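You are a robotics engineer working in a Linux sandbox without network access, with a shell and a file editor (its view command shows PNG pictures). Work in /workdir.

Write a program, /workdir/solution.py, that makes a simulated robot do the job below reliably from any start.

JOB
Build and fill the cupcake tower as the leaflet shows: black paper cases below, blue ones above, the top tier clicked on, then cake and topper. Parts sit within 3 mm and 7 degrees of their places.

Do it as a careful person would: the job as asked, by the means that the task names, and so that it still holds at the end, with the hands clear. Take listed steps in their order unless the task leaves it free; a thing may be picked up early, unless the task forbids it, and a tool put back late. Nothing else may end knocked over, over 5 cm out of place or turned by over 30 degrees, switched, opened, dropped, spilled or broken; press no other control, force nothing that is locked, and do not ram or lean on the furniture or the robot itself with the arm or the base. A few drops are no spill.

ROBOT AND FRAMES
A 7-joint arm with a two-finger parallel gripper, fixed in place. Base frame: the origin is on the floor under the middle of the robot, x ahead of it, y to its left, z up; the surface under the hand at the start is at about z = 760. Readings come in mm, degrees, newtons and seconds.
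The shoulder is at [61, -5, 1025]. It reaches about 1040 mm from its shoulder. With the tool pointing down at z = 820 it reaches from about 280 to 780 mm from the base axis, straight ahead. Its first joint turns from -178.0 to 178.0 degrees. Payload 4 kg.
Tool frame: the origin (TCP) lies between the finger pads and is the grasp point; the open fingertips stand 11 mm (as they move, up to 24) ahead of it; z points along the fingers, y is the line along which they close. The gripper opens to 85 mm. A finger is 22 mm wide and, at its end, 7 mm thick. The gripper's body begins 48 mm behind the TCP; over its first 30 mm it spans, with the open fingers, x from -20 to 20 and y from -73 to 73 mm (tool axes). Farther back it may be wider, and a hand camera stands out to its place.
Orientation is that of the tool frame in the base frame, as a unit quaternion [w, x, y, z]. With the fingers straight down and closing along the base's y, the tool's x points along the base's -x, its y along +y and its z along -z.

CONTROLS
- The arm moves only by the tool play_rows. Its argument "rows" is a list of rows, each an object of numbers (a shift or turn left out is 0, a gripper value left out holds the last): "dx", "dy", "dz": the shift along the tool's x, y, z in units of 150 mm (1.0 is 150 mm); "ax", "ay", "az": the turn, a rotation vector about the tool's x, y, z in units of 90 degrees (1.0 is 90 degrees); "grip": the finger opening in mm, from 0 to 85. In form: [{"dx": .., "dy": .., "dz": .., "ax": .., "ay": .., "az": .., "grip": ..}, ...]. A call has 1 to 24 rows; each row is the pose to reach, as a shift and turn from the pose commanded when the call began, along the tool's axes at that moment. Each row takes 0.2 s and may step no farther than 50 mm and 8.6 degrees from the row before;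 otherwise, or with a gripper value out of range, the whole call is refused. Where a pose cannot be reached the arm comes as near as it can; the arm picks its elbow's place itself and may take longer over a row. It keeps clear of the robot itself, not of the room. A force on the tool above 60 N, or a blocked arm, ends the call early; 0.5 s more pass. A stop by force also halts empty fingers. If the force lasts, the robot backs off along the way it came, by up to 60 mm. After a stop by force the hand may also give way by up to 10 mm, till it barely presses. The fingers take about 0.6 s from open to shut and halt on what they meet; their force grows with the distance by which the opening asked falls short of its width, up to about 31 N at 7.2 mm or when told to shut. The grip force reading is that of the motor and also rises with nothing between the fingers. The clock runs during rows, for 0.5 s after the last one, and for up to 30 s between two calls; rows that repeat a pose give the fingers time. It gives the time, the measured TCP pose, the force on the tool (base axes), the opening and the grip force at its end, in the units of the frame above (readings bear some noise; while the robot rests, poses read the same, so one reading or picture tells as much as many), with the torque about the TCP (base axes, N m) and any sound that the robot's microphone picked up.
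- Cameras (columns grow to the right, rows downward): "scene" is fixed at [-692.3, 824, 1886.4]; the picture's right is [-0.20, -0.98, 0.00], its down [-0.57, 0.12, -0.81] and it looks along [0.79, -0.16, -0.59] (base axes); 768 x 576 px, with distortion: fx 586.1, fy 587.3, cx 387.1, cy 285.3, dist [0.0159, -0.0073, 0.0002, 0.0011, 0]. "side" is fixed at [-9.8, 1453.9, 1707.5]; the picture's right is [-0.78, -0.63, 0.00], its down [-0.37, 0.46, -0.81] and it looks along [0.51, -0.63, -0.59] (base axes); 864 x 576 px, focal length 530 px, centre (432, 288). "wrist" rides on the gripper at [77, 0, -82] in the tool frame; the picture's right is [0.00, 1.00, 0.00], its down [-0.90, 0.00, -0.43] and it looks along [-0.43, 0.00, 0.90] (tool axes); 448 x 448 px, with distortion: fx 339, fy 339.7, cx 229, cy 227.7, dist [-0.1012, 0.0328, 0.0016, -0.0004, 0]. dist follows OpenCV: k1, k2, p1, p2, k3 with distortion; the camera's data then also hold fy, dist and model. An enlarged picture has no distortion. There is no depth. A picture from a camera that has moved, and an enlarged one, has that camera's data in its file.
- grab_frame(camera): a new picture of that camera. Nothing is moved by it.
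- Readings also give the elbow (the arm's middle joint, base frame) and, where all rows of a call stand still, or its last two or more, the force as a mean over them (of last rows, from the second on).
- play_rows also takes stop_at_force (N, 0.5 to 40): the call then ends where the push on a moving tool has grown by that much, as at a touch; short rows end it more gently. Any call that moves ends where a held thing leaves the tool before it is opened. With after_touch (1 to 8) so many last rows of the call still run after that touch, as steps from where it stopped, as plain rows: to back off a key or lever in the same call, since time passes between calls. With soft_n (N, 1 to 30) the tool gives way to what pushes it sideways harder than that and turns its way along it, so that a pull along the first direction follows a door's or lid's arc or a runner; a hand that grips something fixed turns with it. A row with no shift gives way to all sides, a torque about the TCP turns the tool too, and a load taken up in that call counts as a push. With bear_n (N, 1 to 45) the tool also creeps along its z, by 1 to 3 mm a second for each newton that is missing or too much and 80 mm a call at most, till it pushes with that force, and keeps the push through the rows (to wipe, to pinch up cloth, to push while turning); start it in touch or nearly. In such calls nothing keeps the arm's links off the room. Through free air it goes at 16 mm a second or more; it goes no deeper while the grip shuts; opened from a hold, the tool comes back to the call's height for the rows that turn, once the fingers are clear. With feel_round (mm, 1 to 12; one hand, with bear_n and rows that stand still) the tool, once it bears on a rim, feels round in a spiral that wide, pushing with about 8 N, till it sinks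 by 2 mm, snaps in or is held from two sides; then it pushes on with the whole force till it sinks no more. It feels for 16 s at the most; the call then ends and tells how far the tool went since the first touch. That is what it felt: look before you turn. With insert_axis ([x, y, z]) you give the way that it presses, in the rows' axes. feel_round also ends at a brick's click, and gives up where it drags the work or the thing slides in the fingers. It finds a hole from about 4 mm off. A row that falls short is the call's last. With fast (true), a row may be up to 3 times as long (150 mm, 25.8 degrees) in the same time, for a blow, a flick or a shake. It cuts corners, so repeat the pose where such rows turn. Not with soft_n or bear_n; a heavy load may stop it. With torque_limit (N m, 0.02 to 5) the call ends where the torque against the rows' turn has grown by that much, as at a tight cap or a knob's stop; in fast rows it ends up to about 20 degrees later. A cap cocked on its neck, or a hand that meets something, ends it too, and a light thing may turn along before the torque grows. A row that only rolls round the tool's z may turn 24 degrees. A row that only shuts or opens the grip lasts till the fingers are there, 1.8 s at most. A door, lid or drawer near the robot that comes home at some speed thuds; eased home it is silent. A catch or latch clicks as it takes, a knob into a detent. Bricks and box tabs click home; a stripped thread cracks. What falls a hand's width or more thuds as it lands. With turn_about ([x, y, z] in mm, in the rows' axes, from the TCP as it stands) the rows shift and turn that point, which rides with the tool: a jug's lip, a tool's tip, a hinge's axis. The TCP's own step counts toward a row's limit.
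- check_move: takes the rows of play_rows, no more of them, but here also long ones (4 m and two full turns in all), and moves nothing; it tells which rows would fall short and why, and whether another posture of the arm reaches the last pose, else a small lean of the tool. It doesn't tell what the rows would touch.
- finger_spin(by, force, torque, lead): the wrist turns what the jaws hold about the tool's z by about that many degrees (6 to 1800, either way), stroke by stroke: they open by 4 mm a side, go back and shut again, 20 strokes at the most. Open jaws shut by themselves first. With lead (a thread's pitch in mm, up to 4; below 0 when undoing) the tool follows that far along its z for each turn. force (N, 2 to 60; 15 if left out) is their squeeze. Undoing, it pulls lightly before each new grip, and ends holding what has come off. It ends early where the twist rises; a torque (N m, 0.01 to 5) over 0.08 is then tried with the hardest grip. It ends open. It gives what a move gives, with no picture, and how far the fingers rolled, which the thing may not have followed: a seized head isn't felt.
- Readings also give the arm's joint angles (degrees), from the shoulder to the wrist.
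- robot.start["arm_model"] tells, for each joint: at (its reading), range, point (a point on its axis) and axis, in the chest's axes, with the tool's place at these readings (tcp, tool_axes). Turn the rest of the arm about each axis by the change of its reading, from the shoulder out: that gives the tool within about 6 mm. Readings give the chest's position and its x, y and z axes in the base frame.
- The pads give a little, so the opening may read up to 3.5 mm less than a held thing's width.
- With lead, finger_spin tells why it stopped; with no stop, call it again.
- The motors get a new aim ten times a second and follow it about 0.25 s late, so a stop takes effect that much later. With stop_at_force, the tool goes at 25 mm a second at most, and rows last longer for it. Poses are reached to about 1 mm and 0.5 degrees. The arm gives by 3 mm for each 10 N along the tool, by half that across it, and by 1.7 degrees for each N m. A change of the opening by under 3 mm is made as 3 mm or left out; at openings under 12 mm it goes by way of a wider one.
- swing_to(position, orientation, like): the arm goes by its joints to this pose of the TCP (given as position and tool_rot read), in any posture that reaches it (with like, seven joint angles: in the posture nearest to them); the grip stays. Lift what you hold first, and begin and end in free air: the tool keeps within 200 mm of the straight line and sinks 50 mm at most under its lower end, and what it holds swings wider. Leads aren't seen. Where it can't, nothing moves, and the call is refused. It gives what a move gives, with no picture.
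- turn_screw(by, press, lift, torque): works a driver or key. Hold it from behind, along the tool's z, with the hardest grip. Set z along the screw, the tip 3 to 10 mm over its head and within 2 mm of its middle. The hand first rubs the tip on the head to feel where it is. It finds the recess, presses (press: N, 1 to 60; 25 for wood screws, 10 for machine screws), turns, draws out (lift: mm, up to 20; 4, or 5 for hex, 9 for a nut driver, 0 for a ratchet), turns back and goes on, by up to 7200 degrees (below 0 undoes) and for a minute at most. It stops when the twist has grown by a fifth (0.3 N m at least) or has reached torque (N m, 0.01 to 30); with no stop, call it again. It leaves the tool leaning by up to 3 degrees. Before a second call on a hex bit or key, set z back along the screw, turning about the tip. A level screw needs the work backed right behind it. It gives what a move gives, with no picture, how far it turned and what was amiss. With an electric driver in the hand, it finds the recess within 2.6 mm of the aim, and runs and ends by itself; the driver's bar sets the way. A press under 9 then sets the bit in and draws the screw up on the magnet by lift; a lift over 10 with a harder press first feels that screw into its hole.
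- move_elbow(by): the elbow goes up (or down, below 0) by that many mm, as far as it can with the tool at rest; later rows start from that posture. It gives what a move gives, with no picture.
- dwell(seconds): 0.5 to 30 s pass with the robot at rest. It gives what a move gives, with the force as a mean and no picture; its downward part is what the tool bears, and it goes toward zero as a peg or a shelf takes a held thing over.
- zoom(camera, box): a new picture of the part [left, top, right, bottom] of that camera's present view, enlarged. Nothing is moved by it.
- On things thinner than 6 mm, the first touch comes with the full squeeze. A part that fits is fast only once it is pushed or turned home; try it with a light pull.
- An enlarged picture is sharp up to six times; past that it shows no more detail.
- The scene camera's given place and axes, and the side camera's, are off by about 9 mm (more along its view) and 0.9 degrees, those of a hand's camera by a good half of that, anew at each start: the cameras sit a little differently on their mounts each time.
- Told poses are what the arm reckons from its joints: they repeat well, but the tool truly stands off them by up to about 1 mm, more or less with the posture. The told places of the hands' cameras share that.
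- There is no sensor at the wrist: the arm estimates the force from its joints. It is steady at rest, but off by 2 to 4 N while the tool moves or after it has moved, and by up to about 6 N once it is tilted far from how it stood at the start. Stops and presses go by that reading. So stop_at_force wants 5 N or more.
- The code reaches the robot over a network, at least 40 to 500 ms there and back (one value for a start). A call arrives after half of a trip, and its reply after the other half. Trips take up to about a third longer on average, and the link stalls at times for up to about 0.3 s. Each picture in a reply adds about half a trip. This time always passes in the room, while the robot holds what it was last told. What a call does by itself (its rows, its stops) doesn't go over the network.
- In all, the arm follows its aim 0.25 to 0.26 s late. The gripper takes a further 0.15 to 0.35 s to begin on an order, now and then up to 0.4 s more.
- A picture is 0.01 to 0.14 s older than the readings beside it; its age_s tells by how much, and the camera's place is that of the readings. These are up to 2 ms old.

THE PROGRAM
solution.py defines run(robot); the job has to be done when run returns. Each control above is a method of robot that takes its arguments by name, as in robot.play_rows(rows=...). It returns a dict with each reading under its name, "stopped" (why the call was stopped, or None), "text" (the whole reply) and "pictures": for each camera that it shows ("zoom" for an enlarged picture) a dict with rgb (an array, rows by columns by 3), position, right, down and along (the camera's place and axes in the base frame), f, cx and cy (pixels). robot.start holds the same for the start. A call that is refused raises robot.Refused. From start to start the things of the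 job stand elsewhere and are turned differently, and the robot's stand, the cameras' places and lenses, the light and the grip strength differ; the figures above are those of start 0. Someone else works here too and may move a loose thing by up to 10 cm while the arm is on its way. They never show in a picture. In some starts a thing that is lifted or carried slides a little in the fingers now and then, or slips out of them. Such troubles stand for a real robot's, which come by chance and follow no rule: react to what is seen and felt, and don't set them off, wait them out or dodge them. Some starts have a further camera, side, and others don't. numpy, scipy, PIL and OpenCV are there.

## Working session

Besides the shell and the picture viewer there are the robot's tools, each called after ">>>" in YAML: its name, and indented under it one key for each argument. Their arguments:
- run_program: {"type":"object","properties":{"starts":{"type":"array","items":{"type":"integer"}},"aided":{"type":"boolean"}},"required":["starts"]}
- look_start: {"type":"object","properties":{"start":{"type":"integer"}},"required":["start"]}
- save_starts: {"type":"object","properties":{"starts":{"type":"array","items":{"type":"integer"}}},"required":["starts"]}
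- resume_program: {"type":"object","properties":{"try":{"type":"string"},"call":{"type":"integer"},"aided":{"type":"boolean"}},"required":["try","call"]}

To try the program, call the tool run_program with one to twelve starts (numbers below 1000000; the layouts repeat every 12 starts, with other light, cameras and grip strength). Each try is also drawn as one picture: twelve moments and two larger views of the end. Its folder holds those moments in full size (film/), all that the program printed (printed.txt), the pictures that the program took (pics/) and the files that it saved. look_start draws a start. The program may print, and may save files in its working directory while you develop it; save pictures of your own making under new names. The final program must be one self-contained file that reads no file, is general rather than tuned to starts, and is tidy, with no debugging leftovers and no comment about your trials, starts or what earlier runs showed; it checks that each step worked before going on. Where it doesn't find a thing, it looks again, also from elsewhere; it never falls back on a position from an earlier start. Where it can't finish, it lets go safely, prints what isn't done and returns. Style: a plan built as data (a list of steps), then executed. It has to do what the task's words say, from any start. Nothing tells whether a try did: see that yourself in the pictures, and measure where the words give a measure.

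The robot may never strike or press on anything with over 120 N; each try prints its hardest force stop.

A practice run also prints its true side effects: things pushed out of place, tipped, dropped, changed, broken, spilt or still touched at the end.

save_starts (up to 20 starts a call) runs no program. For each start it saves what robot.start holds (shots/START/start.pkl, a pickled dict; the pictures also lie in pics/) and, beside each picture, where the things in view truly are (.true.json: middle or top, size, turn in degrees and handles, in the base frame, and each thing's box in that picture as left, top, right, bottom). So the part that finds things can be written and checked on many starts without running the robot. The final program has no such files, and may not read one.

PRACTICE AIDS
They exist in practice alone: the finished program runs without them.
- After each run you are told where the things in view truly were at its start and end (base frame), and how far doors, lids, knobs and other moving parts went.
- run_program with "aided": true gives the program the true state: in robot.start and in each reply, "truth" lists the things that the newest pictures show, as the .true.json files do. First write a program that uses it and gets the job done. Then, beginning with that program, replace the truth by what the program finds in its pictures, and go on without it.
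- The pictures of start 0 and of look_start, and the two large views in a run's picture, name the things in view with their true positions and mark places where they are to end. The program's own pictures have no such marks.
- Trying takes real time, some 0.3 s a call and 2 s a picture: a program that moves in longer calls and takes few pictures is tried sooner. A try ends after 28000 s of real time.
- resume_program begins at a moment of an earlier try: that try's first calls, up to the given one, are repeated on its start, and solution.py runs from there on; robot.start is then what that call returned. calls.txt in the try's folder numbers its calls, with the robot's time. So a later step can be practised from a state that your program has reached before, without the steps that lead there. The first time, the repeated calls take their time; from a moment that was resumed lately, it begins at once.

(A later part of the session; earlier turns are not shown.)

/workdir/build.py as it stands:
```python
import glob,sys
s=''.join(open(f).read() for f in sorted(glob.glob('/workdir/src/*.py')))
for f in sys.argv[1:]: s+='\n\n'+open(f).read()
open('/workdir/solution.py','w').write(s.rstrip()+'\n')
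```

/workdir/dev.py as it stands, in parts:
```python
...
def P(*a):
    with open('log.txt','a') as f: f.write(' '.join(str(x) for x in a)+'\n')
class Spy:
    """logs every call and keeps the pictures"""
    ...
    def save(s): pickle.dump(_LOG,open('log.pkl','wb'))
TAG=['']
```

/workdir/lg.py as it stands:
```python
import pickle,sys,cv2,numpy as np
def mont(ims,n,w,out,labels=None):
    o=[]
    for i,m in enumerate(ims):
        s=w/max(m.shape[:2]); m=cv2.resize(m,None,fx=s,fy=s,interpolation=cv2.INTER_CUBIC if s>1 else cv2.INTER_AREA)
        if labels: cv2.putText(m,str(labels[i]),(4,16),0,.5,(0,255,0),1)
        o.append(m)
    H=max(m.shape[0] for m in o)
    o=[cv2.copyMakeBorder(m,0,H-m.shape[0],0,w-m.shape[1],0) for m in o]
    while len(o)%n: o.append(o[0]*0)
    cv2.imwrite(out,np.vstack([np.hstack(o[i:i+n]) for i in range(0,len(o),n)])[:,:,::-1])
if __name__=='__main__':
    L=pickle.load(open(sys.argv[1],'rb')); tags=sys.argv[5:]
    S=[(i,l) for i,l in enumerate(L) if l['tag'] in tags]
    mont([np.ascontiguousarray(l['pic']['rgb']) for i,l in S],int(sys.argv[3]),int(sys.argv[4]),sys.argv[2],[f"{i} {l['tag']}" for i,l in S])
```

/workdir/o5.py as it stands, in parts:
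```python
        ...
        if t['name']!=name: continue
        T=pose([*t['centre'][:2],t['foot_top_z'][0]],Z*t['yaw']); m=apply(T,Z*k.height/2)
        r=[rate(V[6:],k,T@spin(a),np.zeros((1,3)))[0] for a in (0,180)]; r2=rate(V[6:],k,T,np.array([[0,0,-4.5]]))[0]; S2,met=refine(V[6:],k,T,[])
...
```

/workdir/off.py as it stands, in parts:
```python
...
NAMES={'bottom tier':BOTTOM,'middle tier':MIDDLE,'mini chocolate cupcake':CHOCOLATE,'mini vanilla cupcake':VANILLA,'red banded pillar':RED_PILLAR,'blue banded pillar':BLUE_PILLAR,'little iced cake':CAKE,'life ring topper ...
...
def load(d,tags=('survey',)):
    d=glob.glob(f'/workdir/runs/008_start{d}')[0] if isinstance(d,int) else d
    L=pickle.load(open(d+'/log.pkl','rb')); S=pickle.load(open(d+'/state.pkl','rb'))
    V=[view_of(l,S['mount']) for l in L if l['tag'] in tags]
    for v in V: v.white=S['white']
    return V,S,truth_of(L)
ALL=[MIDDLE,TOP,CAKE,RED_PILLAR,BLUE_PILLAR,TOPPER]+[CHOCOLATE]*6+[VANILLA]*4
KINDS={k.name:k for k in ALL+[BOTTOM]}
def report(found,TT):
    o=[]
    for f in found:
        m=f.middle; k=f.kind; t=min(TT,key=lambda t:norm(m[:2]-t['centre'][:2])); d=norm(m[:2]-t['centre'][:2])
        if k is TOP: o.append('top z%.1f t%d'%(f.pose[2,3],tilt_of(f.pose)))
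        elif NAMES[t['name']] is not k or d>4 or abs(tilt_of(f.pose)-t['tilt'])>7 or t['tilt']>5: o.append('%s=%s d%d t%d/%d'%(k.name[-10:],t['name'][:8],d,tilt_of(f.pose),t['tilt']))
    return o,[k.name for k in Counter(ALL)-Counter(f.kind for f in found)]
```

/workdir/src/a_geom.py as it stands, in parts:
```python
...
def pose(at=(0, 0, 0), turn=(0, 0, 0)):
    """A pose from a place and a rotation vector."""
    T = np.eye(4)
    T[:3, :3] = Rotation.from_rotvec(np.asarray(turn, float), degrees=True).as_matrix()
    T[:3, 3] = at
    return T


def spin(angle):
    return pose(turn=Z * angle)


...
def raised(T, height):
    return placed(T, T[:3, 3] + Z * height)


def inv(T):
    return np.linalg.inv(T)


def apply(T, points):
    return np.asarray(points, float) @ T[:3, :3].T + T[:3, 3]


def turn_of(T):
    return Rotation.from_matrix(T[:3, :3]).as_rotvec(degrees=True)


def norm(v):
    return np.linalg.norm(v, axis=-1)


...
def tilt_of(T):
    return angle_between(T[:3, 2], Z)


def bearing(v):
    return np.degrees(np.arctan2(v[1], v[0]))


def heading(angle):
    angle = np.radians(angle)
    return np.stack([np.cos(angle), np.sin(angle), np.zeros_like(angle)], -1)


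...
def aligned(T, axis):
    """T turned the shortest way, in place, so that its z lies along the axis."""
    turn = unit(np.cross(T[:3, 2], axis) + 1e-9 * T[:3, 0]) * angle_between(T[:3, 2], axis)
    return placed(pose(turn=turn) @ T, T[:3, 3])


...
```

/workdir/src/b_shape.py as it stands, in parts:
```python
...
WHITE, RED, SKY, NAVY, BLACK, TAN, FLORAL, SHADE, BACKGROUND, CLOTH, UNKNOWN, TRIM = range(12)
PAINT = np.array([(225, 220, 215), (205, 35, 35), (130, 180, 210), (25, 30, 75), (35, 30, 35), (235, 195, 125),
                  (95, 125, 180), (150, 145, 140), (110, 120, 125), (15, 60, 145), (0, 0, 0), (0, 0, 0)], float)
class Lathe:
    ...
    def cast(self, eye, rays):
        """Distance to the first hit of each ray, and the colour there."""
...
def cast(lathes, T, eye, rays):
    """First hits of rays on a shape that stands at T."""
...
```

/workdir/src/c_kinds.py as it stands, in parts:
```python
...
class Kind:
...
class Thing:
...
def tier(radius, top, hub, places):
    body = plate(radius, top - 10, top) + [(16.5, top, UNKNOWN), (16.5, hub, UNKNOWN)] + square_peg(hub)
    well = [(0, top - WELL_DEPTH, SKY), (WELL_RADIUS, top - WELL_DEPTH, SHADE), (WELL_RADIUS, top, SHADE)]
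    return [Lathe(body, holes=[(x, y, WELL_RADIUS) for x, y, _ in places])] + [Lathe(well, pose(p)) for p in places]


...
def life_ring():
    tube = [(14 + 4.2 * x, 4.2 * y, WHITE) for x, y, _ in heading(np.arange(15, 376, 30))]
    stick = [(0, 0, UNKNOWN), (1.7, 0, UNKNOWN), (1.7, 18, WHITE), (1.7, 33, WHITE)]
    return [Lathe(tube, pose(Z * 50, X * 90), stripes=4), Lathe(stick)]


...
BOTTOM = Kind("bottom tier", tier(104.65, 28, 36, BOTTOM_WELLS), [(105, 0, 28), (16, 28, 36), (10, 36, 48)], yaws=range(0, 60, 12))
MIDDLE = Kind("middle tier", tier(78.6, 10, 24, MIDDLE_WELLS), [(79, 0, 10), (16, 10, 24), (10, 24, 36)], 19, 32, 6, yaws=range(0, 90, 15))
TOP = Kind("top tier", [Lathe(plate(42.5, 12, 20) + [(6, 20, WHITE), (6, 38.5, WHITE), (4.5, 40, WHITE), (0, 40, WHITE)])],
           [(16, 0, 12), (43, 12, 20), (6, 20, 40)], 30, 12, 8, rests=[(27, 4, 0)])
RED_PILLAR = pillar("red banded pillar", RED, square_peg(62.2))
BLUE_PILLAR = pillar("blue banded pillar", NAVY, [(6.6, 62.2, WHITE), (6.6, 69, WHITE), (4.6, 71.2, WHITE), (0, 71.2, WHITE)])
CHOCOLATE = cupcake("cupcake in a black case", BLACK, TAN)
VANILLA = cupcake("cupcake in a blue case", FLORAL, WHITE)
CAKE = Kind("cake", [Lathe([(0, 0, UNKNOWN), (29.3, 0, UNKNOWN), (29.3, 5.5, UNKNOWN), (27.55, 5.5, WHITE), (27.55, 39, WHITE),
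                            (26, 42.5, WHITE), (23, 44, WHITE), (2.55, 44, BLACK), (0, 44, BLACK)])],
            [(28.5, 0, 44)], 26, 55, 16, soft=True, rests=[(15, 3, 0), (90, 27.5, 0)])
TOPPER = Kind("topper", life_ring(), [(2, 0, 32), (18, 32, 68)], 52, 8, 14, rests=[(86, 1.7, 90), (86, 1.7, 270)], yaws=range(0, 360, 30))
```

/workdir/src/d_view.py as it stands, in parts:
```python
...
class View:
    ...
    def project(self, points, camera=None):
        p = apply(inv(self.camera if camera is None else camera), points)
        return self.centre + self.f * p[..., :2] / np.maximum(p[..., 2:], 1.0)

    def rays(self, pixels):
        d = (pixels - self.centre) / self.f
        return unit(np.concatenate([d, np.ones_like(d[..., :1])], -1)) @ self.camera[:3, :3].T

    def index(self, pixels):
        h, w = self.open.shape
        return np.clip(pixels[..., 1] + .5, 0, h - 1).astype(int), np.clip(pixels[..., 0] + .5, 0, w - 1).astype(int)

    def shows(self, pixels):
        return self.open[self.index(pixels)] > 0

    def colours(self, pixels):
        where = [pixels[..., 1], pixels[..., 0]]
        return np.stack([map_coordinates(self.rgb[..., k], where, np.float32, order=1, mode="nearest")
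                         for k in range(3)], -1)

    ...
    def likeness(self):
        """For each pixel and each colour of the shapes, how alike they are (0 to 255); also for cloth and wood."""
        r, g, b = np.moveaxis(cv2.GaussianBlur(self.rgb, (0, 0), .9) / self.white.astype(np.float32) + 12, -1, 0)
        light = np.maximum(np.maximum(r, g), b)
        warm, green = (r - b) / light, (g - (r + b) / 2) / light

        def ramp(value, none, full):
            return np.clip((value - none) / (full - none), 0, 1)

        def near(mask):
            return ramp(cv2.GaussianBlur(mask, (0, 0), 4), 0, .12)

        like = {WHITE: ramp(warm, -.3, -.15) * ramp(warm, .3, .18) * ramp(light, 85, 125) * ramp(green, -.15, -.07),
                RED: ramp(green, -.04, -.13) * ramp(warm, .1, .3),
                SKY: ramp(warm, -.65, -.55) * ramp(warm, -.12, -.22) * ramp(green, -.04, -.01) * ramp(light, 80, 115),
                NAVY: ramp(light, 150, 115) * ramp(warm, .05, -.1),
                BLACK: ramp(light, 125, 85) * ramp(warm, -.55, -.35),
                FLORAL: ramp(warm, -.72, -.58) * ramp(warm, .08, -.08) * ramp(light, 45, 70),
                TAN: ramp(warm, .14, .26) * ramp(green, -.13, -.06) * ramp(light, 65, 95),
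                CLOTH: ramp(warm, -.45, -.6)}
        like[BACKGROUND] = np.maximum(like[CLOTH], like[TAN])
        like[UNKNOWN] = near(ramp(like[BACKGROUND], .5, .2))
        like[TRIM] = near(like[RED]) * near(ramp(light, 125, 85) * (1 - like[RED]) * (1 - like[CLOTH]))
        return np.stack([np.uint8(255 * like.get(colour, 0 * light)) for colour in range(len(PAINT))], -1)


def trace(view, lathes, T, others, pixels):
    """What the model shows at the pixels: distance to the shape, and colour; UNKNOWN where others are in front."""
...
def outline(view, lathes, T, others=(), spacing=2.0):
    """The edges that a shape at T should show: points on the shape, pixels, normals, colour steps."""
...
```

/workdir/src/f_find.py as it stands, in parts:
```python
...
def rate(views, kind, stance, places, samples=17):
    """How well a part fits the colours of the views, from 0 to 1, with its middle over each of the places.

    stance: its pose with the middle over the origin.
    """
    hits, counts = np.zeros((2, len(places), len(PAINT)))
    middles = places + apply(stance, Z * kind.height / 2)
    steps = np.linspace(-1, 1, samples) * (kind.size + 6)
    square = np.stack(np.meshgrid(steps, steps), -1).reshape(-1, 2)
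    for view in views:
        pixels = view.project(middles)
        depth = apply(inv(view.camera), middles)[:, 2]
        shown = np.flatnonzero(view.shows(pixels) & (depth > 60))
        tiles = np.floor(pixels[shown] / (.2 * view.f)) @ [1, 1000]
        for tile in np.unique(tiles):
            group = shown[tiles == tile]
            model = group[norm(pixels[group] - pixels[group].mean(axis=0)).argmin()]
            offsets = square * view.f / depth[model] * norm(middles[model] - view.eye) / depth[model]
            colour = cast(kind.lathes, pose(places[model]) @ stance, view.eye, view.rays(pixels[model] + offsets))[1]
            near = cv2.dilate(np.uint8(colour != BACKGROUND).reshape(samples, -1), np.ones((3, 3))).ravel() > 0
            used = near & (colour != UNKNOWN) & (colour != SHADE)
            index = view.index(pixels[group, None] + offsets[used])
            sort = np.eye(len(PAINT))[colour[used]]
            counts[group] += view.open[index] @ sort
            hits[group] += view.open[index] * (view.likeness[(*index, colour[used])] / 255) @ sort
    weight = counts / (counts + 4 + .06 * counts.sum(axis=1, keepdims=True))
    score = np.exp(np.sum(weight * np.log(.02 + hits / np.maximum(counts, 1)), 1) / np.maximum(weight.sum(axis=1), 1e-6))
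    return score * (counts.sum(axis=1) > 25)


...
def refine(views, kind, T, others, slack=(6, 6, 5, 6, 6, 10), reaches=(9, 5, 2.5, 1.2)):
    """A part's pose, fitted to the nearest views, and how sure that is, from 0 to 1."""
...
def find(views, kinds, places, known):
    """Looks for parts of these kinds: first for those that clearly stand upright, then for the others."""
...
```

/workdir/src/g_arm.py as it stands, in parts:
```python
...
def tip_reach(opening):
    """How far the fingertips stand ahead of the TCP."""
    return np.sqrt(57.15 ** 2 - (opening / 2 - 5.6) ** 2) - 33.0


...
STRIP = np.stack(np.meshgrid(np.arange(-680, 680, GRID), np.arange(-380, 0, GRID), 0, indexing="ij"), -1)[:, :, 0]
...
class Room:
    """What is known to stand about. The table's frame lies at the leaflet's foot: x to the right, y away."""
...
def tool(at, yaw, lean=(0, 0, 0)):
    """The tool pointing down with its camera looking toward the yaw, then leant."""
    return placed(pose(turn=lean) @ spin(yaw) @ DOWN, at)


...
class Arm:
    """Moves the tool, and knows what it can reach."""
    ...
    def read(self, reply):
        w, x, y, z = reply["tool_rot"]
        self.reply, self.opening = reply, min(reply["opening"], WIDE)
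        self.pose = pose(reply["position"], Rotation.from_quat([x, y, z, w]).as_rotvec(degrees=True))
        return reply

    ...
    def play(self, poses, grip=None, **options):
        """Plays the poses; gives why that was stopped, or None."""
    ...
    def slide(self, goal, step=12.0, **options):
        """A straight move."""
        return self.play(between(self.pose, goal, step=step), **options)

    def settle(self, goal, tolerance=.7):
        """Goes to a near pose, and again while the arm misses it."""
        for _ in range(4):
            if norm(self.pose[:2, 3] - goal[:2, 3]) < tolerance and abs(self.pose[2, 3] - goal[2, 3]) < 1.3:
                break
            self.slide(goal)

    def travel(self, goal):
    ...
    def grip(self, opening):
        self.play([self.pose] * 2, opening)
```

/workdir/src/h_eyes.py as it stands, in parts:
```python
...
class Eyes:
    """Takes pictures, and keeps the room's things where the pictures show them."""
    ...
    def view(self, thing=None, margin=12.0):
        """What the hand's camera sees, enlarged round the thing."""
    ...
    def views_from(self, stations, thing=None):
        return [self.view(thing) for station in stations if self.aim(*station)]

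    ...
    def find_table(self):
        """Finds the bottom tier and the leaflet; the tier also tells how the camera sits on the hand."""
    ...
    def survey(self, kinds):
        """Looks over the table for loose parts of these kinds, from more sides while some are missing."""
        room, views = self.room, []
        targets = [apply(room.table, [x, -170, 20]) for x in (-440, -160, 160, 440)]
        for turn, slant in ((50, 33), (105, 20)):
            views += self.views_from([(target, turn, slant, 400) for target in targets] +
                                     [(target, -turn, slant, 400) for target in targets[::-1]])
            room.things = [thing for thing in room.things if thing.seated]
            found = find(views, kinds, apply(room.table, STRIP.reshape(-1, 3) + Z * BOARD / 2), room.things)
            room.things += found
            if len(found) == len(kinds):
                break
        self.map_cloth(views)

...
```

View /workdir/v/a.png

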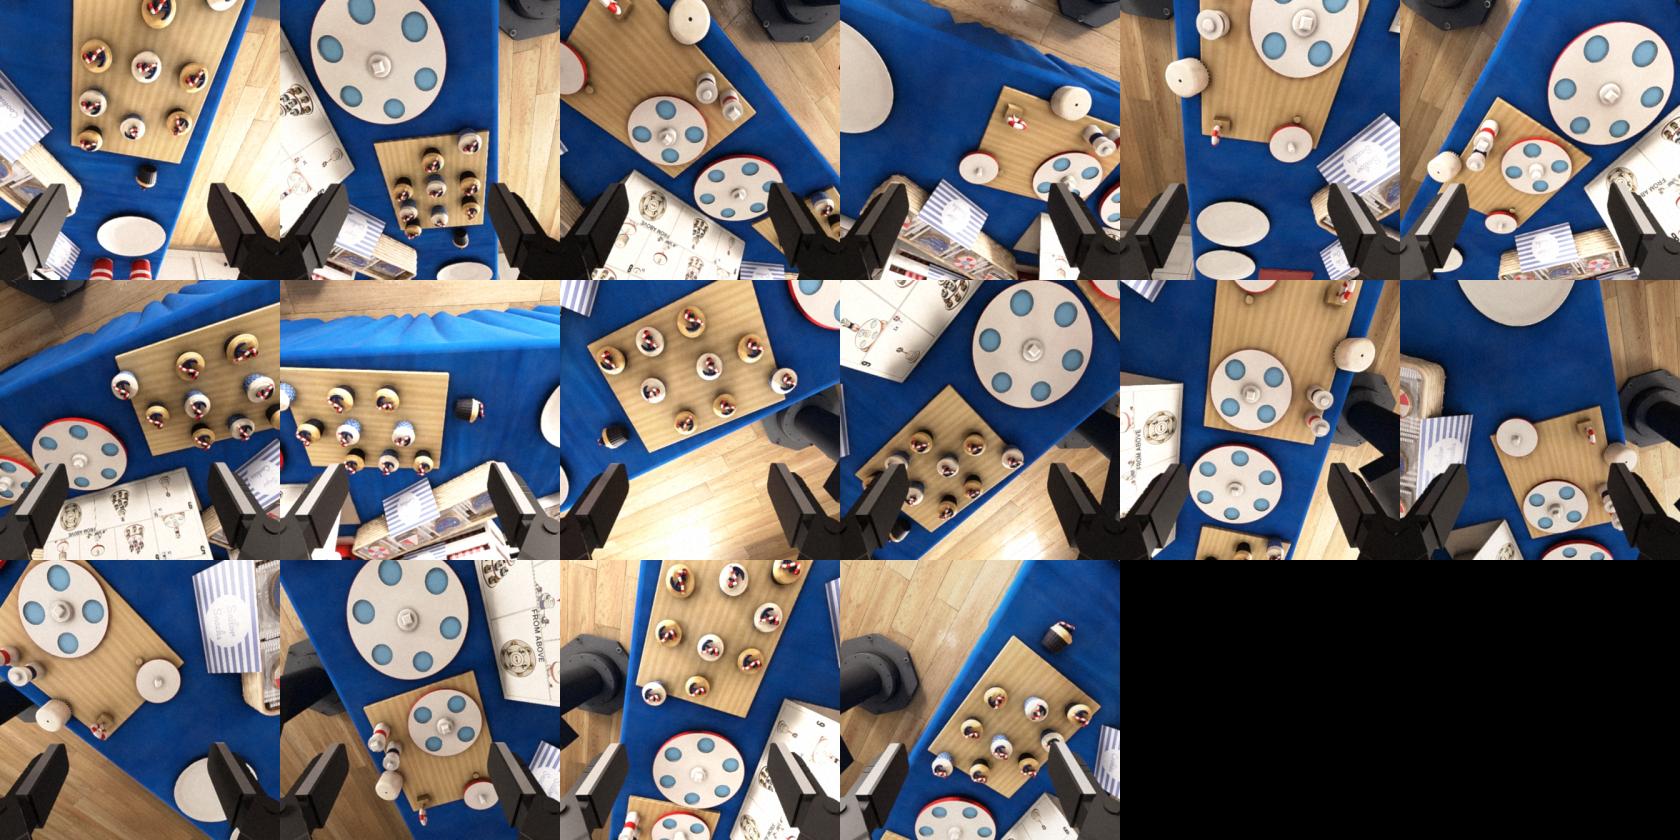

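```bash
cd /workdir && cat > o7.py <<'EOF'
from off import *
CN='WHITE RED SKY NAVY BLACK TAN FLORAL SHADE BG CLOTH UNK TRIM'.split()
D={}
for st in range(24,36):
    V,S,TT=load(st); V=V[:8]
    th=[Thing(NAMES[t['name']],pose([*t['centre'][:2],t['foot_top_z'][0]],Z*t['yaw'])) for t in TT if t['tilt']<4]
    for t in th:
        if t.kind is TOPPER:
            t.pose=max((refine(V,TOPPER,t.pose@spin(a),[],(2,2,1,3,3,2),(4,2,1.2)) for a in (0,180)),key=lambda x:x[1])[0]
    th+=[Thing(KINDS[n],T) for n,T in S['things'] if tilt_of(T)>45]
    for t in th:
        if t.kind is BOTTOM: continue
        for v in V:
            d=norm(t.middle-v.eye)
            if d>560 or not v.shows(v.project(t.middle)): continue
            s=np.linspace(-1,1,21)*(t.kind.size+6)*v.f/d; px=v.project(t.middle)+np.stack(np.meshgrid(s,s),-1).reshape(-1,2)
            dep,col,own=trace(v,t.kind.lathes,t.pose,[o for o in th if o is not t and norm(o.middle-t.middle)<150],px)
            rgb=(cv2.GaussianBlur(v.rgb,(0,0),.9)/v.white+12)[v.index(px)]; light=rgb.max(1); f=np.c_[(rgb[:,0]-rgb[:,2])/light,(rgb[:,1]-(rgb[:,0]+rgb[:,2])/2)/light,light,v.likeness[(*v.index(px),col)]/255]
            for c in np.unique(col):
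                if c not in(UNKNOWN,SHADE) and (own&(col==c)).any(): D.setdefault((t.kind.name[:3]+t.kind.name[-10:]+(' L' if tilt_of(t.pose)>45 else ''),CN[c]),[]).append(f[own&(col==c)])
            D.setdefault(('','wood'),[]).append(f[(col==BACKGROUND)&(f[:,0]>.1)]); D.setdefault(('','cloth'),[]).append(f[(col==BACKGROUND)&(f[:,0]<-.3)])
np.set_printoptions(suppress=True,linewidth=200)
for k in sorted(D):
    f=np.vstack(D[k]); q=np.percentile(f,[10,50,90],axis=0); print('%-17s %-6s'%k,'%.2f'%f[:,3].mean(),'warm',q[:,0].round(2),'green',q[:,1].round(2),'light',q[:,2].round())
EOF
python3 o7.py
```

```text
                  cloth  0.96 warm [-0.83 -0.79 -0.68] green [-0.11 -0.08 -0.05] light [ 96. 135. 179.]
                  wood   0.97 warm [0.31 0.39 0.46] green [0.02 0.04 0.05] light [135. 183. 227.]
bluded pillar     NAVY   0.39 warm [-0.4  -0.02  0.25] green [-0.18 -0.08 -0.01] light [ 50.  95. 196.]
bluded pillar     WHITE  0.90 warm [-0.03  0.07  0.23] green [-0.02 -0.    0.01] light [161. 220. 261.]
bluded pillar L   NAVY   0.75 warm [-0.47 -0.35  0.02] green [-0.2  -0.16 -0.05] light [ 64.  92. 150.]
bluded pillar L   WHITE  1.00 warm [-0.03  0.05  0.12] green [-0.03 -0.    0.  ] light [181. 233. 250.]
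cakcake           BLACK  0.26 warm [0.09 0.15 0.29] green [-0.    0.02  0.04] light [ 70. 142. 218.]
cakcake           WHITE  0.86 warm [0.01 0.13 0.26] green [-0.    0.01  0.03] light [180. 231. 266.]
cup blue case     FLORAL 0.74 warm [-0.4  -0.22  0.15] green [-0.07 -0.04 -0.  ] light [ 66. 120. 228.]
cup blue case     TRIM   0.68 warm [-0.1   0.18  0.47] green [-0.23 -0.07  0.01] light [ 64. 157. 228.]
cup blue case     WHITE  0.90 warm [-0.07  0.09  0.22] green [-0.01  0.01  0.03] light [171. 235. 276.]
cup blue case L   FLORAL 0.97 warm [-0.55 -0.38 -0.22] green [-0.1  -0.06 -0.01] light [111. 216. 291.]
cup blue case L   TRIM   0.89 warm [-0.53  0.15  0.41] green [-0.2  -0.11 -0.05] light [ 37.  70. 154.]
cup blue case L   WHITE  0.92 warm [-0.16  0.05  0.19] green [-0.03 -0.    0.01] light [170. 231. 312.]
cupblack case     BLACK  0.83 warm [0.1  0.34 0.48] green [-0.06  0.    0.04] light [ 28.  54. 123.]
cupblack case     TAN    0.86 warm [0.16 0.4  0.5 ] green [0.02 0.05 0.08] light [151. 215. 262.]
cupblack case     TRIM   0.71 warm [-0.09  0.33  0.54] green [-0.23 -0.07  0.02] light [ 63. 146. 226.]
mididdle tier     RED    0.69 warm [0.21 0.53 0.73] green [-0.28 -0.16 -0.02] light [ 97. 168. 222.]
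mididdle tier     SKY    0.91 warm [-0.41 -0.36 -0.19] green [0.01 0.03 0.05] light [144. 188. 232.]
mididdle tier     WHITE  0.98 warm [-0.02  0.04  0.13] green [-0.02 -0.    0.01] light [197. 231. 266.]
redded pillar     RED    0.84 warm [0.29 0.61 0.78] green [-0.35 -0.24 -0.07] light [134. 194. 239.]
redded pillar     WHITE  0.82 warm [-0.02  0.1   0.28] green [-0.04 -0.    0.01] light [159. 216. 262.]
redded pillar L   RED    0.94 warm [0.32 0.64 0.78] green [-0.37 -0.32 -0.14] light [167. 202. 234.]
redded pillar L   WHITE  0.96 warm [-0.04  0.04  0.11] green [-0.04 -0.01  0.  ] light [174. 231. 260.]
toptopper         RED    0.49 warm [0.01 0.29 0.73] green [-0.34 -0.1  -0.  ] light [154. 215. 257.]
toptopper         WHITE  0.50 warm [-0.01  0.2   0.64] green [-0.29 -0.04  0.01] light [153. 217. 259.]
```

```bash
cd /workdir && cat > o8.py <<'EOF'
from off import *
ims=[]
for st in (24,25,27,29,32,33):
    V,S,TT=load(st); V=V[:8]
    t=[t for t in TT if 'topper' in t['name']][0]; T=pose([*t['centre'][:2],t['foot_top_z'][0]],Z*t['yaw'])
    R=[refine(V,TOPPER,T@spin(a),[],(2,2,1,3,3,2),(4,2,1.2)) for a in (0,180)]; print(st,[round(r[1],2) for r in R],[round(rate(V,TOPPER,r[0],np.zeros((1,3)))[0],2) for r in R])
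    T=max(R,key=lambda r:r[1])[0]; m=apply(T,Z*45)
    for v in sorted((v for v in V if v.shows(v.project(m))),key=lambda v:norm(v.eye-m))[:2]:
        c=v.project(m); s=np.linspace(-32,32,192); px=c+np.stack(np.meshgrid(s,s),-1).reshape(-1,2)
        ims.append(np.uint8(v.colours(px).reshape(192,192,3))); ims.append(np.uint8(PAINT[cast(TOPPER.lathes,T,v.eye,v.rays(px))[1]].reshape(192,192,3)))
mont(ims,8,192,'v/a.png')
EOF
python3 o8.py
```

```text
24 [np.float64(0.49), np.float64(0.43)] [np.float64(0.67), np.float64(0.53)]
25 [np.float64(0.41), np.float64(0.38)] [np.float64(0.67), np.float64(0.59)]
27 [np.float64(0.43), np.float64(0.39)] [np.float64(0.71), np.float64(0.62)]
29 [np.float64(0.38), np.float64(0.38)] [np.float64(0.64), np.float64(0.68)]
32 [np.float64(0.49), np.float64(0.44)] [np.float64(0.66), np.float64(0.6)]
33 [np.float64(0.48), np.float64(0.41)] [np.float64(0.56), np.float64(0.56)]
```

View /workdir/v/a.png

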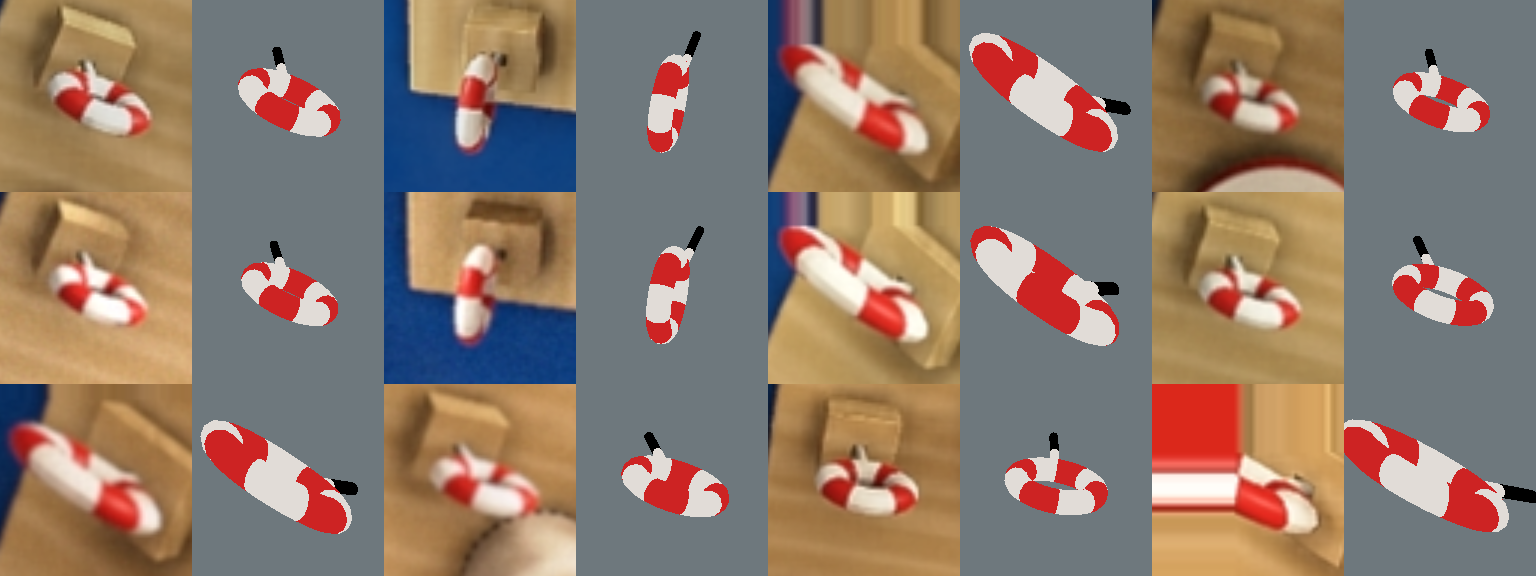

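```bash
cd /workdir && cat > o8.py <<'EOF'
from off import *
ims=[]
for st in range(24,36):
    V,S,TT=load(st); V=V[:8]
    t=[t for t in TT if 'topper' in t['name']][0]; T=pose([*t['centre'][:2],t['foot_top_z'][0]],Z*t['yaw'])
    R=[]
    for ph in np.arange(0,90,7.5):
        L=life_ring(); L[0].frame=L[0].frame@spin(ph); L[0].into=inv(L[0].frame); k=Kind('t',L,TOPPER.solids,yaws=(0,1))
        T2,met=refine(V,k,T,[],(2,2,1,3,3,2),(4,2,1.2)); R.append((met,ph,T2))
    b=max(R,key=lambda r:r[0]); print(st,[int(r[0]*100) for r in R],b[1],(inv(T)@b[2])[:3,3].round(1),turn_of(inv(T)@b[2]).round(1))
L=pickle.load(open('runs/004_start0/log.pkl','rb')); print([(i,l['tag']) for i,l in enumerate(L)])
EOF
python3 o8.py
```

```text
24 [49, 35, 26, 23, 28, 35, 42, 51, 64, 61, 57, 60] 60.0 [-0.   0.5  0.3] [ 2.  -0.4 -0.2]
25 [40, 31, 27, 18, 20, 29, 36, 45, 61, 65, 61, 53] 67.5 [-1.   2.5  0.7] [ 3.2  0.7 -0.6]
26 [50, 40, 30, 26, 27, 36, 44, 55, 70, 77, 70, 61] 67.5 [-1.   2.   0.5] [ 3.9  0.5 -0.6]
27 [43, 33, 26, 18, 22, 32, 38, 50, 62, 66, 63, 57] 67.5 [-2.   2.4  0.2] [ 3.7  2.4 -0.3]
28 [43, 32, 27, 18, 24, 32, 38, 49, 58, 64, 61, 51] 67.5 [-0.8  3.2  0.5] [ 3.7  0.9 -0.4]
29 [37, 30, 23, 20, 23, 28, 37, 42, 53, 56, 54, 44] 67.5 [ 0.9 -0.6 -0.6] [ 1.4 -1.6  0.2]
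30 [51, 41, 36, 28, 28, 36, 42, 48, 62, 68, 65, 63] 67.5 [-1.5  3.4  0.3] [ 2.7  1.9 -0. ]
31 [50, 42, 38, 31, 31, 39, 44, 52, 63, 65, 63, 55] 67.5 [-0.3  0.6  0.2] [1.6 1.9 0.5]
32 [48, 36, 23, 21, 24, 32, 41, 53, 65, 69, 67, 55] 67.5 [-2.5  2.5  1.3] [3.7 3.  0.5]
33 [47, 37, 30, 19, 18, 31, 40, 48, 60, 68, 65, 57] 67.5 [0.3 1.1 0.6] [ 3.   1.3 -0.1]
34 [51, 44, 35, 30, 32, 40, 47, 55, 68, 71, 67, 59] 67.5 [-0.7  2.7  0. ] [ 2.7  0.6 -0. ]
35 [46, 36, 28, 21, 24, 35, 44, 52, 62, 65, 64, 57] 67.5 [-0.4  2.1  0.1] [3.7 1.2 1. ]
[(0, 'hand'), (1, 'hand'), (2, 'bottom'), (3, 'bottom'), (4, 'hand'), (5, 'hand'), (6, 'bottom'), (7, 'hand'), (8, 'hand'), (9, 'bottom'), (10, 'hand'), (11, 'hand'), (12, 'bottom'), (13, 'hand'), (14, 'hand'), (15, 'bottom'), (16, 'bottom'), (17, 'bottom'), (18, 'hub'), (19, 'bottom'), (20, 'bottom'), (21, 'bottom'), (22, 'bottom'), (23, 'hub'), (24, 'full'), (25, 'van'), (26, 'choc'), (27, 'van'), (28, 'choc'), (29, 'van'), (30, 'choc'), (31, 'van'), (32, 'choc'), (33, 'top'), (34, 'topper'), (35, 'cake'), (36, 'red'), (37, 'mid'), (38, 'blue'), (39, 'top'), (40, 'topper'), (41, 'cake'), (42, 'red'), (43, 'mid'), (44, 'blue'), (45, 'top'), (46, 'topper'), (47, 'cake'), (48, 'red'), (49, 'mid'), (50, 'blue'), (51, 'top'), (52, 'topper'), (53, 'cake'), (54, 'red'), (55, 'mid'), (56, 'blue')]
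```

```bash
cd /workdir && python3 - <<'EOF'
s=open('src/c_kinds.py').read()
s=s.replace("pose(Z * 50, X * 90), stripes=4)","pose(Z * 50, X * 90) @ spin(67.5), stripes=4)").replace("rests=[(86, 1.7, 90), (86, 1.7, 270)], yaws=range(0, 360, 30))","rests=[(86, 1.7, 90)], yaws=range(0, 180, 22))")
open('src/c_kinds.py','w').write(s)
s=open('src/d_view.py').read()
s=s.replace("NAVY: ramp(light, 150, 115) * ramp(warm, .05, -.1),","NAVY: ramp(light, 165, 115) * ramp(warm, .3, .15) * ramp(green, 0, -.04),")
s=s.replace("BLACK: ramp(light, 125, 85) * ramp(warm, -.55, -.35),","BLACK: ramp(light, 135, 90) * ramp(warm, -.45, -.15),")
s=s.replace("FLORAL: ramp(warm, -.72, -.58) * ramp(warm, .08, -.08) * ramp(light, 45, 70),","FLORAL: ramp(warm, -.72, -.58) * ramp(warm, .12, -.05) * ramp(light, 40, 65),")
s=s.replace("TAN: ramp(warm, .14, .26)","TAN: ramp(warm, .17, .3)").replace("ramp(warm, .3, .18) * ramp(light, 85, 125)","ramp(warm, .33, .2) * ramp(light, 85, 125)")
open('src/d_view.py','w').write(s)
s=open('src/f_find.py').read()
s=s.replace("(depth > 60))","(depth > 60) & (depth < view.range))")
s=s.replace("""            counts[group] += view.open[index] @ sort
            hits[group] += view.open[index] * (view.likeness[(*index, colour[used])] / 255) @ sort
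""","""            weight = view.open[index] * (350 / depth[model]) ** 2 if view.range < 1e3 else view.open[index]
            counts[group] += weight @ sort
            hits[group] += weight * (view.likeness[(*index, colour[used])] / 255) @ sort
""") if 0 else s
s=s.replace("(depth > 60) & (depth < view.range))","(depth > 60) & (view.f * kind.size / depth > 22))")
open('src/f_find.py','w').write(s)
EOF
cat > o4.py <<'EOF'
from off import *
for st in map(int,sys.argv[1:]):
    V,S,TT=load(st); t0=time.time()
    pl=np.vstack([apply(S['table'],STRIP.reshape(-1,3)+Z*h) for h in (0,9)])
    found=find(V[:8],ALL,pl,[Thing(BOTTOM,S['things'][0][1])])
    print(st,'%.0fs'%(time.time()-t0),*report(found,TT),flush=True)
EOF
export OMP_NUM_THREADS=1 OPENBLAS_NUM_THREADS=1; (python3 o4.py 24 25 26 27 28 29 > v/1.txt &  python3 o4.py 30 31 32 33 34 35 > v/2.txt; wait); cat v/1.txt v/2.txt
```

```text
24 25s [' blue case=mini van d1 t7/0', 'top z769.0 t1', ' blue case=mini van d0 t8/0'] []
25 25s ['top z769.6 t0'] []
26 33s ['top z768.5 t1', ' blue case=mini van d3 t76/81'] []
27 32s ['cake=little i d0 t12/13', 'top z769.3 t1', ' blue case=mini van d1 t7/0', 'black case=mini cho d4 t74/81'] []
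28 29s ['top z769.7 t1', ' blue case=mini van d3 t78/81'] []
29 64s ['top z767.8 t20'] []
30 27s ['top z769.5 t0'] []
31 25s ['top z767.7 t25', ' blue case=mini van d0 t8/0'] []
32 35s ['top z769.0 t1', 'ded pillar=blue ban d0 t89/90'] []
33 35s ['top z769.1 t0', ' blue case=mini van d0 t7/0', ' blue case=mini van d4 t78/81'] []
34 31s ['top z768.6 t0', ' blue case=mini van d4 t77/81'] []
35 35s ['top z769.2 t1', ' blue case=mini van d1 t7/0', 'ded pillar=red band d0 t89/90'] []
```

```bash
cd /workdir && cat > exp4.py <<'EOF'
def sh(T): return f'{T[:3,3].round(1)} yaw {bearing(T[:3,0]):.1f} tilt {tilt_of(T):.1f}'
def run(robot):
    robot=Spy(robot); room=Room(); arm=Arm(robot,room); eyes=Eyes(robot,arm,room)
    try:
        TAG[0]='cal'; tier=eyes.find_table(); room.things=[tier]; P('tier',sh(tier.pose),'table',sh(room.table))
        TAG[0]='survey'; eyes.survey([MIDDLE,TOP,CAKE,RED_PILLAR,BLUE_PILLAR,TOPPER]+[CHOCOLATE]*6+[VANILLA]*4)
        print(len(room.things),'things')
        pickle.dump(dict(mount=eyes.mount,white=eyes.white,table=room.table,cloth=room.cloth,things=[(t.kind.name,t.pose) for t in room.things]),open('state.pkl','wb'))
        def first(k): return min((t for t in room.things if t.kind is k),key=lambda t:norm(t.middle-tier.middle))
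        for k in (TOP,TOPPER):
            t=first(k); TAG[0]=k.name; eyes.views_from([(t.middle,-50,55,240),(t.middle,-10,70,260),(t.middle,50,55,240),(t.middle,60,25,200)],t)
        for k,ws in ((CHOCOLATE,np.arange(44.5,38,-.65)),(VANILLA,np.arange(44.5,38,-.65)),(CAKE,np.arange(55.5,49,-.65))):
            t=first(k); yaw=bearing(t.middle)+180
            G=tool(apply(t.pose,Z*(k.hold-k.dip+tip_reach(k.width))),yaw)
            arm.travel(raised(G,75)); arm.grip(k.width+22); TAG[0]='hover'
            t.pose,met=refine([eyes.view(t)],k,aligned(t.pose,Z),[],(5,5,1,0,0,0),(6,3,1.5,1)); P(k.name,sh(t.pose),met)
            G=tool(apply(t.pose,Z*(k.hold-k.dip+tip_reach(k.width))),yaw)
            arm.slide(raised(G,25)); arm.slide(G,stop_at_force=8); arm.settle(G)
            for w in ws:
                arm.play([arm.pose]*2,w+5); arm.play([arm.pose]*5,w); P('G',k.name,round(w,2),arm.reply['opening'],arm.reply['grip_force'])
                if arm.reply['grip_force']>(4 if k is not VANILLA else 9): break
            TAG[0]='grip'; eyes.view(t); rel=inv(arm.pose)@t.pose
            arm.slide(raised(G,60)); P('G lifted',arm.reply['opening'],arm.reply['grip_force']); TAG[0]='lift'; eyes.view(Thing(k,arm.pose@rel))
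            arm.slide(raised(G,5)); arm.slide(G); arm.grip(k.width+15); arm.slide(raised(G,75))
    except Trouble as e: P('TROUBLE',e); print('TROUBLE',e)
    finally: robot.save()
EOF
sed -i 's/apply(room.table, STRIP.reshape(-1, 3) + Z \* BOARD \/ 2), room.things)/np.vstack([apply(room.table, STRIP.reshape(-1, 3) + Z * z) for z in (0, BOARD)]), room.things)/' src/h_eyes.py
python3 build.py dev.py exp4.py
```

```text
(no output)
```

>>> run_program:
  starts: [24]
  aided: true

```text
start 24: the program ran to its end; ended at 299 s after 137 calls; force stops 0; side effects: none; picture: runs/009_start24/film.png
truly, at the start (base frame, mm): bottom tier middle [424.0, 473.0, 784.0], turned -43.0 degrees; mini chocolate cupcake middle [163.0, 811.0, 793.0], turned -79.0 degrees; mini chocolate cupcake middle [272.0, 705.0, 793.0], turned -42.0 degrees; mini chocolate cupcake middle [119.0, 661.0, 793.0], turned -17.0 degrees; mini chocolate cupcake middle [297.0, 603.0, 793.0], turned 36.0 degrees; mini chocolate cupcake middle [26.0, 704.0, 793.0], turned 47.0 degrees; mini chocolate cupcake middle [166.0, 596.0, 793.0], turned -34.0 degrees; mini vanilla cupcake middle [217.0, 758.0, 793.0], turned -67.0 degrees; mini vanilla cupcake middle [110.0, 756.0, 793.0], turned -30.0 degrees; mini vanilla cupcake middle [219.0, 650.0, 793.0], turned -63.0 degrees; mini vanilla cupcake middle [196.0, 523.0, 793.0], turned 65.0 degrees; red banded pillar middle [537.0, 206.0, 806.0], turned 37.0 degrees; blue banded pillar middle [409.0, 278.0, 795.0], turned 32.0 degrees; middle tier middle [605.0, 307.0, 787.0], turned -46.0 degrees; little iced cake middle [583.0, 139.0, 791.0], turned 9.0 degrees; life ring topper middle [654.0, 94.0, 804.0], turned -46.0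 degrees
truly, at the end (base frame, mm): bottom tier middle [424.0, 473.0, 784.0], turned -43.0 degrees; mini chocolate cupcake middle [163.0, 811.0, 793.0], turned -79.0 degrees; mini chocolate cupcake middle [272.0, 705.0, 793.0], turned -42.0 degrees; mini chocolate cupcake middle [119.0, 661.0, 793.0], turned -17.0 degrees; mini chocolate cupcake middle [298.0, 603.0, 793.0], turned 35.0 degrees; mini chocolate cupcake middle [26.0, 704.0, 793.0], turned 47.0 degrees; mini chocolate cupcake middle [166.0, 596.0, 793.0], turned -34.0 degrees; mini vanilla cupcake middle [217.0, 758.0, 793.0], turned -67.0 degrees; mini vanilla cupcake middle [110.0, 756.0, 793.0], turned -30.0 degrees; mini vanilla cupcake middle [219.0, 650.0, 793.0], turned -63.0 degrees; mini vanilla cupcake middle [197.0, 524.0, 793.0], turned 65.0 degrees; red banded pillar middle [537.0, 206.0, 806.0], turned 37.0 degrees; blue banded pillar middle [409.0, 278.0, 795.0], turned 32.0 degrees; middle tier middle [605.0, 307.0, 787.0], turned -46.0 degrees; little iced cake middle [583.0, 138.0, 791.0], turned 7.0 degrees; life ring topper middle [653.0, 94.0, 804.0], turned -46.0 degrees
17 things
```

```bash
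cd /workdir; grep -v '^  #' runs/009_start24/log.txt; python3 lg.py runs/009_start24/log.pkl v/a.png 6 280 'top tier' topper hover grip lift
```

```text
tier [424.2 472.4 760.2] yaw -42.2 tilt 0.0 table [530.1 578.6 760.2] yaw -44.9 tilt 0.0
cupcake in a black case [297.5 602.5 769.8] yaw -0.0 tilt 0.0 0.8369565217391305
G cupcake in a black case 44.5 44.5 0.0
G cupcake in a black case 43.85 44.5 0.0
G cupcake in a black case 43.2 43.5 0.2
G cupcake in a black case 42.55 42.9 0.4
G cupcake in a black case 41.9 41.3 1.7
G cupcake in a black case 41.25 41.6 0.7
G cupcake in a black case 40.6 41.3 0.5
G cupcake in a black case 39.95 40.3 0.8
G cupcake in a black case 39.3 40.0 1.2
G cupcake in a black case 38.65 39.7 1.9
G lifted 39.7 1.4
cupcake in a blue case [196.  522.7 769.3] yaw 0.0 tilt 0.0 0.9310344827586207
G cupcake in a blue case 44.5 44.2 0.1
G cupcake in a blue case 43.85 44.2 0.1
G cupcake in a blue case 43.2 43.5 0.4
G cupcake in a blue case 42.55 42.9 0.7
G cupcake in a blue case 41.9 40.6 1.5
G cupcake in a blue case 41.25 40.3 2.2
G cupcake in a blue case 40.6 41.3 0.1
G cupcake in a blue case 39.95 41.3 0.1
G cupcake in a blue case 39.3 39.7 0.3
G cupcake in a blue case 38.65 39.0 1.2
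G lifted 39.0 0.8
cake [582.8 138.3 769.2] yaw -0.0 tilt 0.0 0.9523809523809523
G cake 55.5 55.7 0.1
G cake 54.85 54.7 0.1
G cake 54.2 54.7 0.1
G cake 53.55 54.1 0.9
G cake 52.9 53.1 0.4
G cake 52.25 52.5 0.9
G cake 51.6 51.5 0.9
G cake 50.95 51.2 1.3
G cake 50.3 50.9 1.3
G cake 49.65 49.6 2.1
G lifted 49.6 1.7
```

View /workdir/v/a.png

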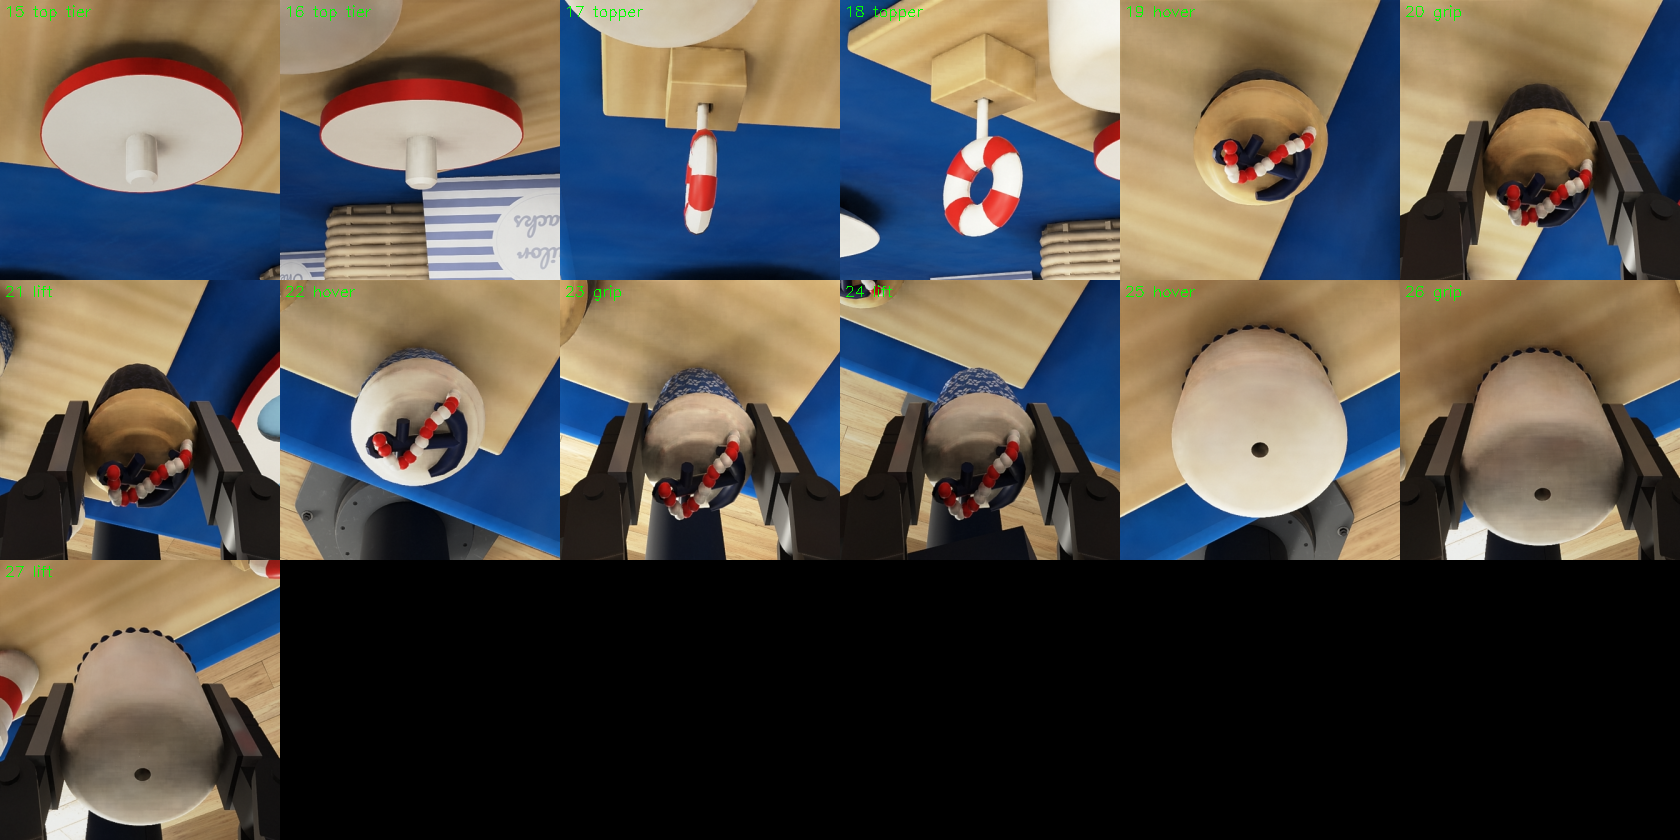

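```bash
cd /workdir && grep -n -B3 -A1 'pic 1[5-8]' runs/009_start24/log.txt | cut -c1-150; ls -la --time-style=full-iso runs/009_start24/pics | awk '{print $7,$9}' | grep png | sed -n '1p;5p;10p;15p;20p;28p'; cat > o9.py <<'EOF'
from off import *
V,S,TT=load('runs/009_start24',('top tier',)); T=dict(S['things'])['top tier']
T,met=refine(V,TOP,T,[],reaches=(4,2,1)); print(T[:3,3],tilt_of(T),met)
ims=[]
for v in V:
    m=cv2.resize(v.rgb,None,fx=2,fy=2,interpolation=cv2.INTER_CUBIC)
    for p in outline(v,TOP.lathes,T,spacing=1.5)[1]: cv2.circle(m,(int(2*p[0]+1),int(2*p[1]+1)),1,(0,255,0),-1)
    for r,z in ((6,20),(6,38.5)):
        for p in v.project(apply(T,r*heading(np.arange(0,360,20.))+Z*z)): cv2.circle(m,(int(2*p[0]+1),int(2*p[1]+1)),1,(0,0,255),-1)
    ims.append(m[150:700,100:800])
mont(ims,2,700,'v/a.png')
EOF
python3 o9.py
```

```text
31-  #30 pic 14 survey [0, 0, 448, 448]
32-  #31 play 22   94.8 [560.2, 288.8, 908.4] j [48, 38, 9, 84, 24, 53, 99] F [0.0, -1.3, 1.4] o 85.1 0.1  
33-  #32 play 3   96.5 [637.7, 237.8, 893.7] j [43, 44, 14, 79, 24, 49, 98] F [-1.2, -1.2, -0.7] o 85.1 0.1  
34:  #33 pic 15 top tier [146, 136, 320, 310]
35-  #34 play 11   100.3 [579.4, 173.0, 873.6] j [66, 44, 59, 128, 44, -27, 106] F [0.2, -2.4, 0.1] o 85.1 0.1  
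36:  #35 pic 16 top tier [155, 145, 315, 305]
37-  #36 play 12   105.6 [585.2, 153.3, 907.9] j [40, 34, 14, 95, 29, 44, 90] F [0.3, 0.0, 0.2] o 85.1 0.0  
38:  #37 pic 17 topper [159, 151, 307, 299]
39-  #38 play 11   109.5 [521.5, 96.2, 889.4] j [73, 45, 77, 140, 52, -37, 100] F [1.1, -2.5, -1.5] o 85.1 0.0  
40:  #39 pic 18 topper [167, 157, 303, 293]
41-  #40 play 22   116.7 [324.2, 541.4, 879.0] j [74, 46, 15, 69, -7, 64, 17] F [-0.1, 0.7, 0.1] o 85.1 0.2  
00:00:00.000000000 000_scene.png
00:00:00.000000000 004_zoom.png
00:00:00.000000000 016_zoom.png
00:00:00.000000000 031_zoom.png
00:00:00.000000000 045_zoom.png
00:00:00.000000000 123_zoom.png
[710.5756071  187.36376207 769.4778987 ] 0.20173253950470543 0.9930555555555556
```

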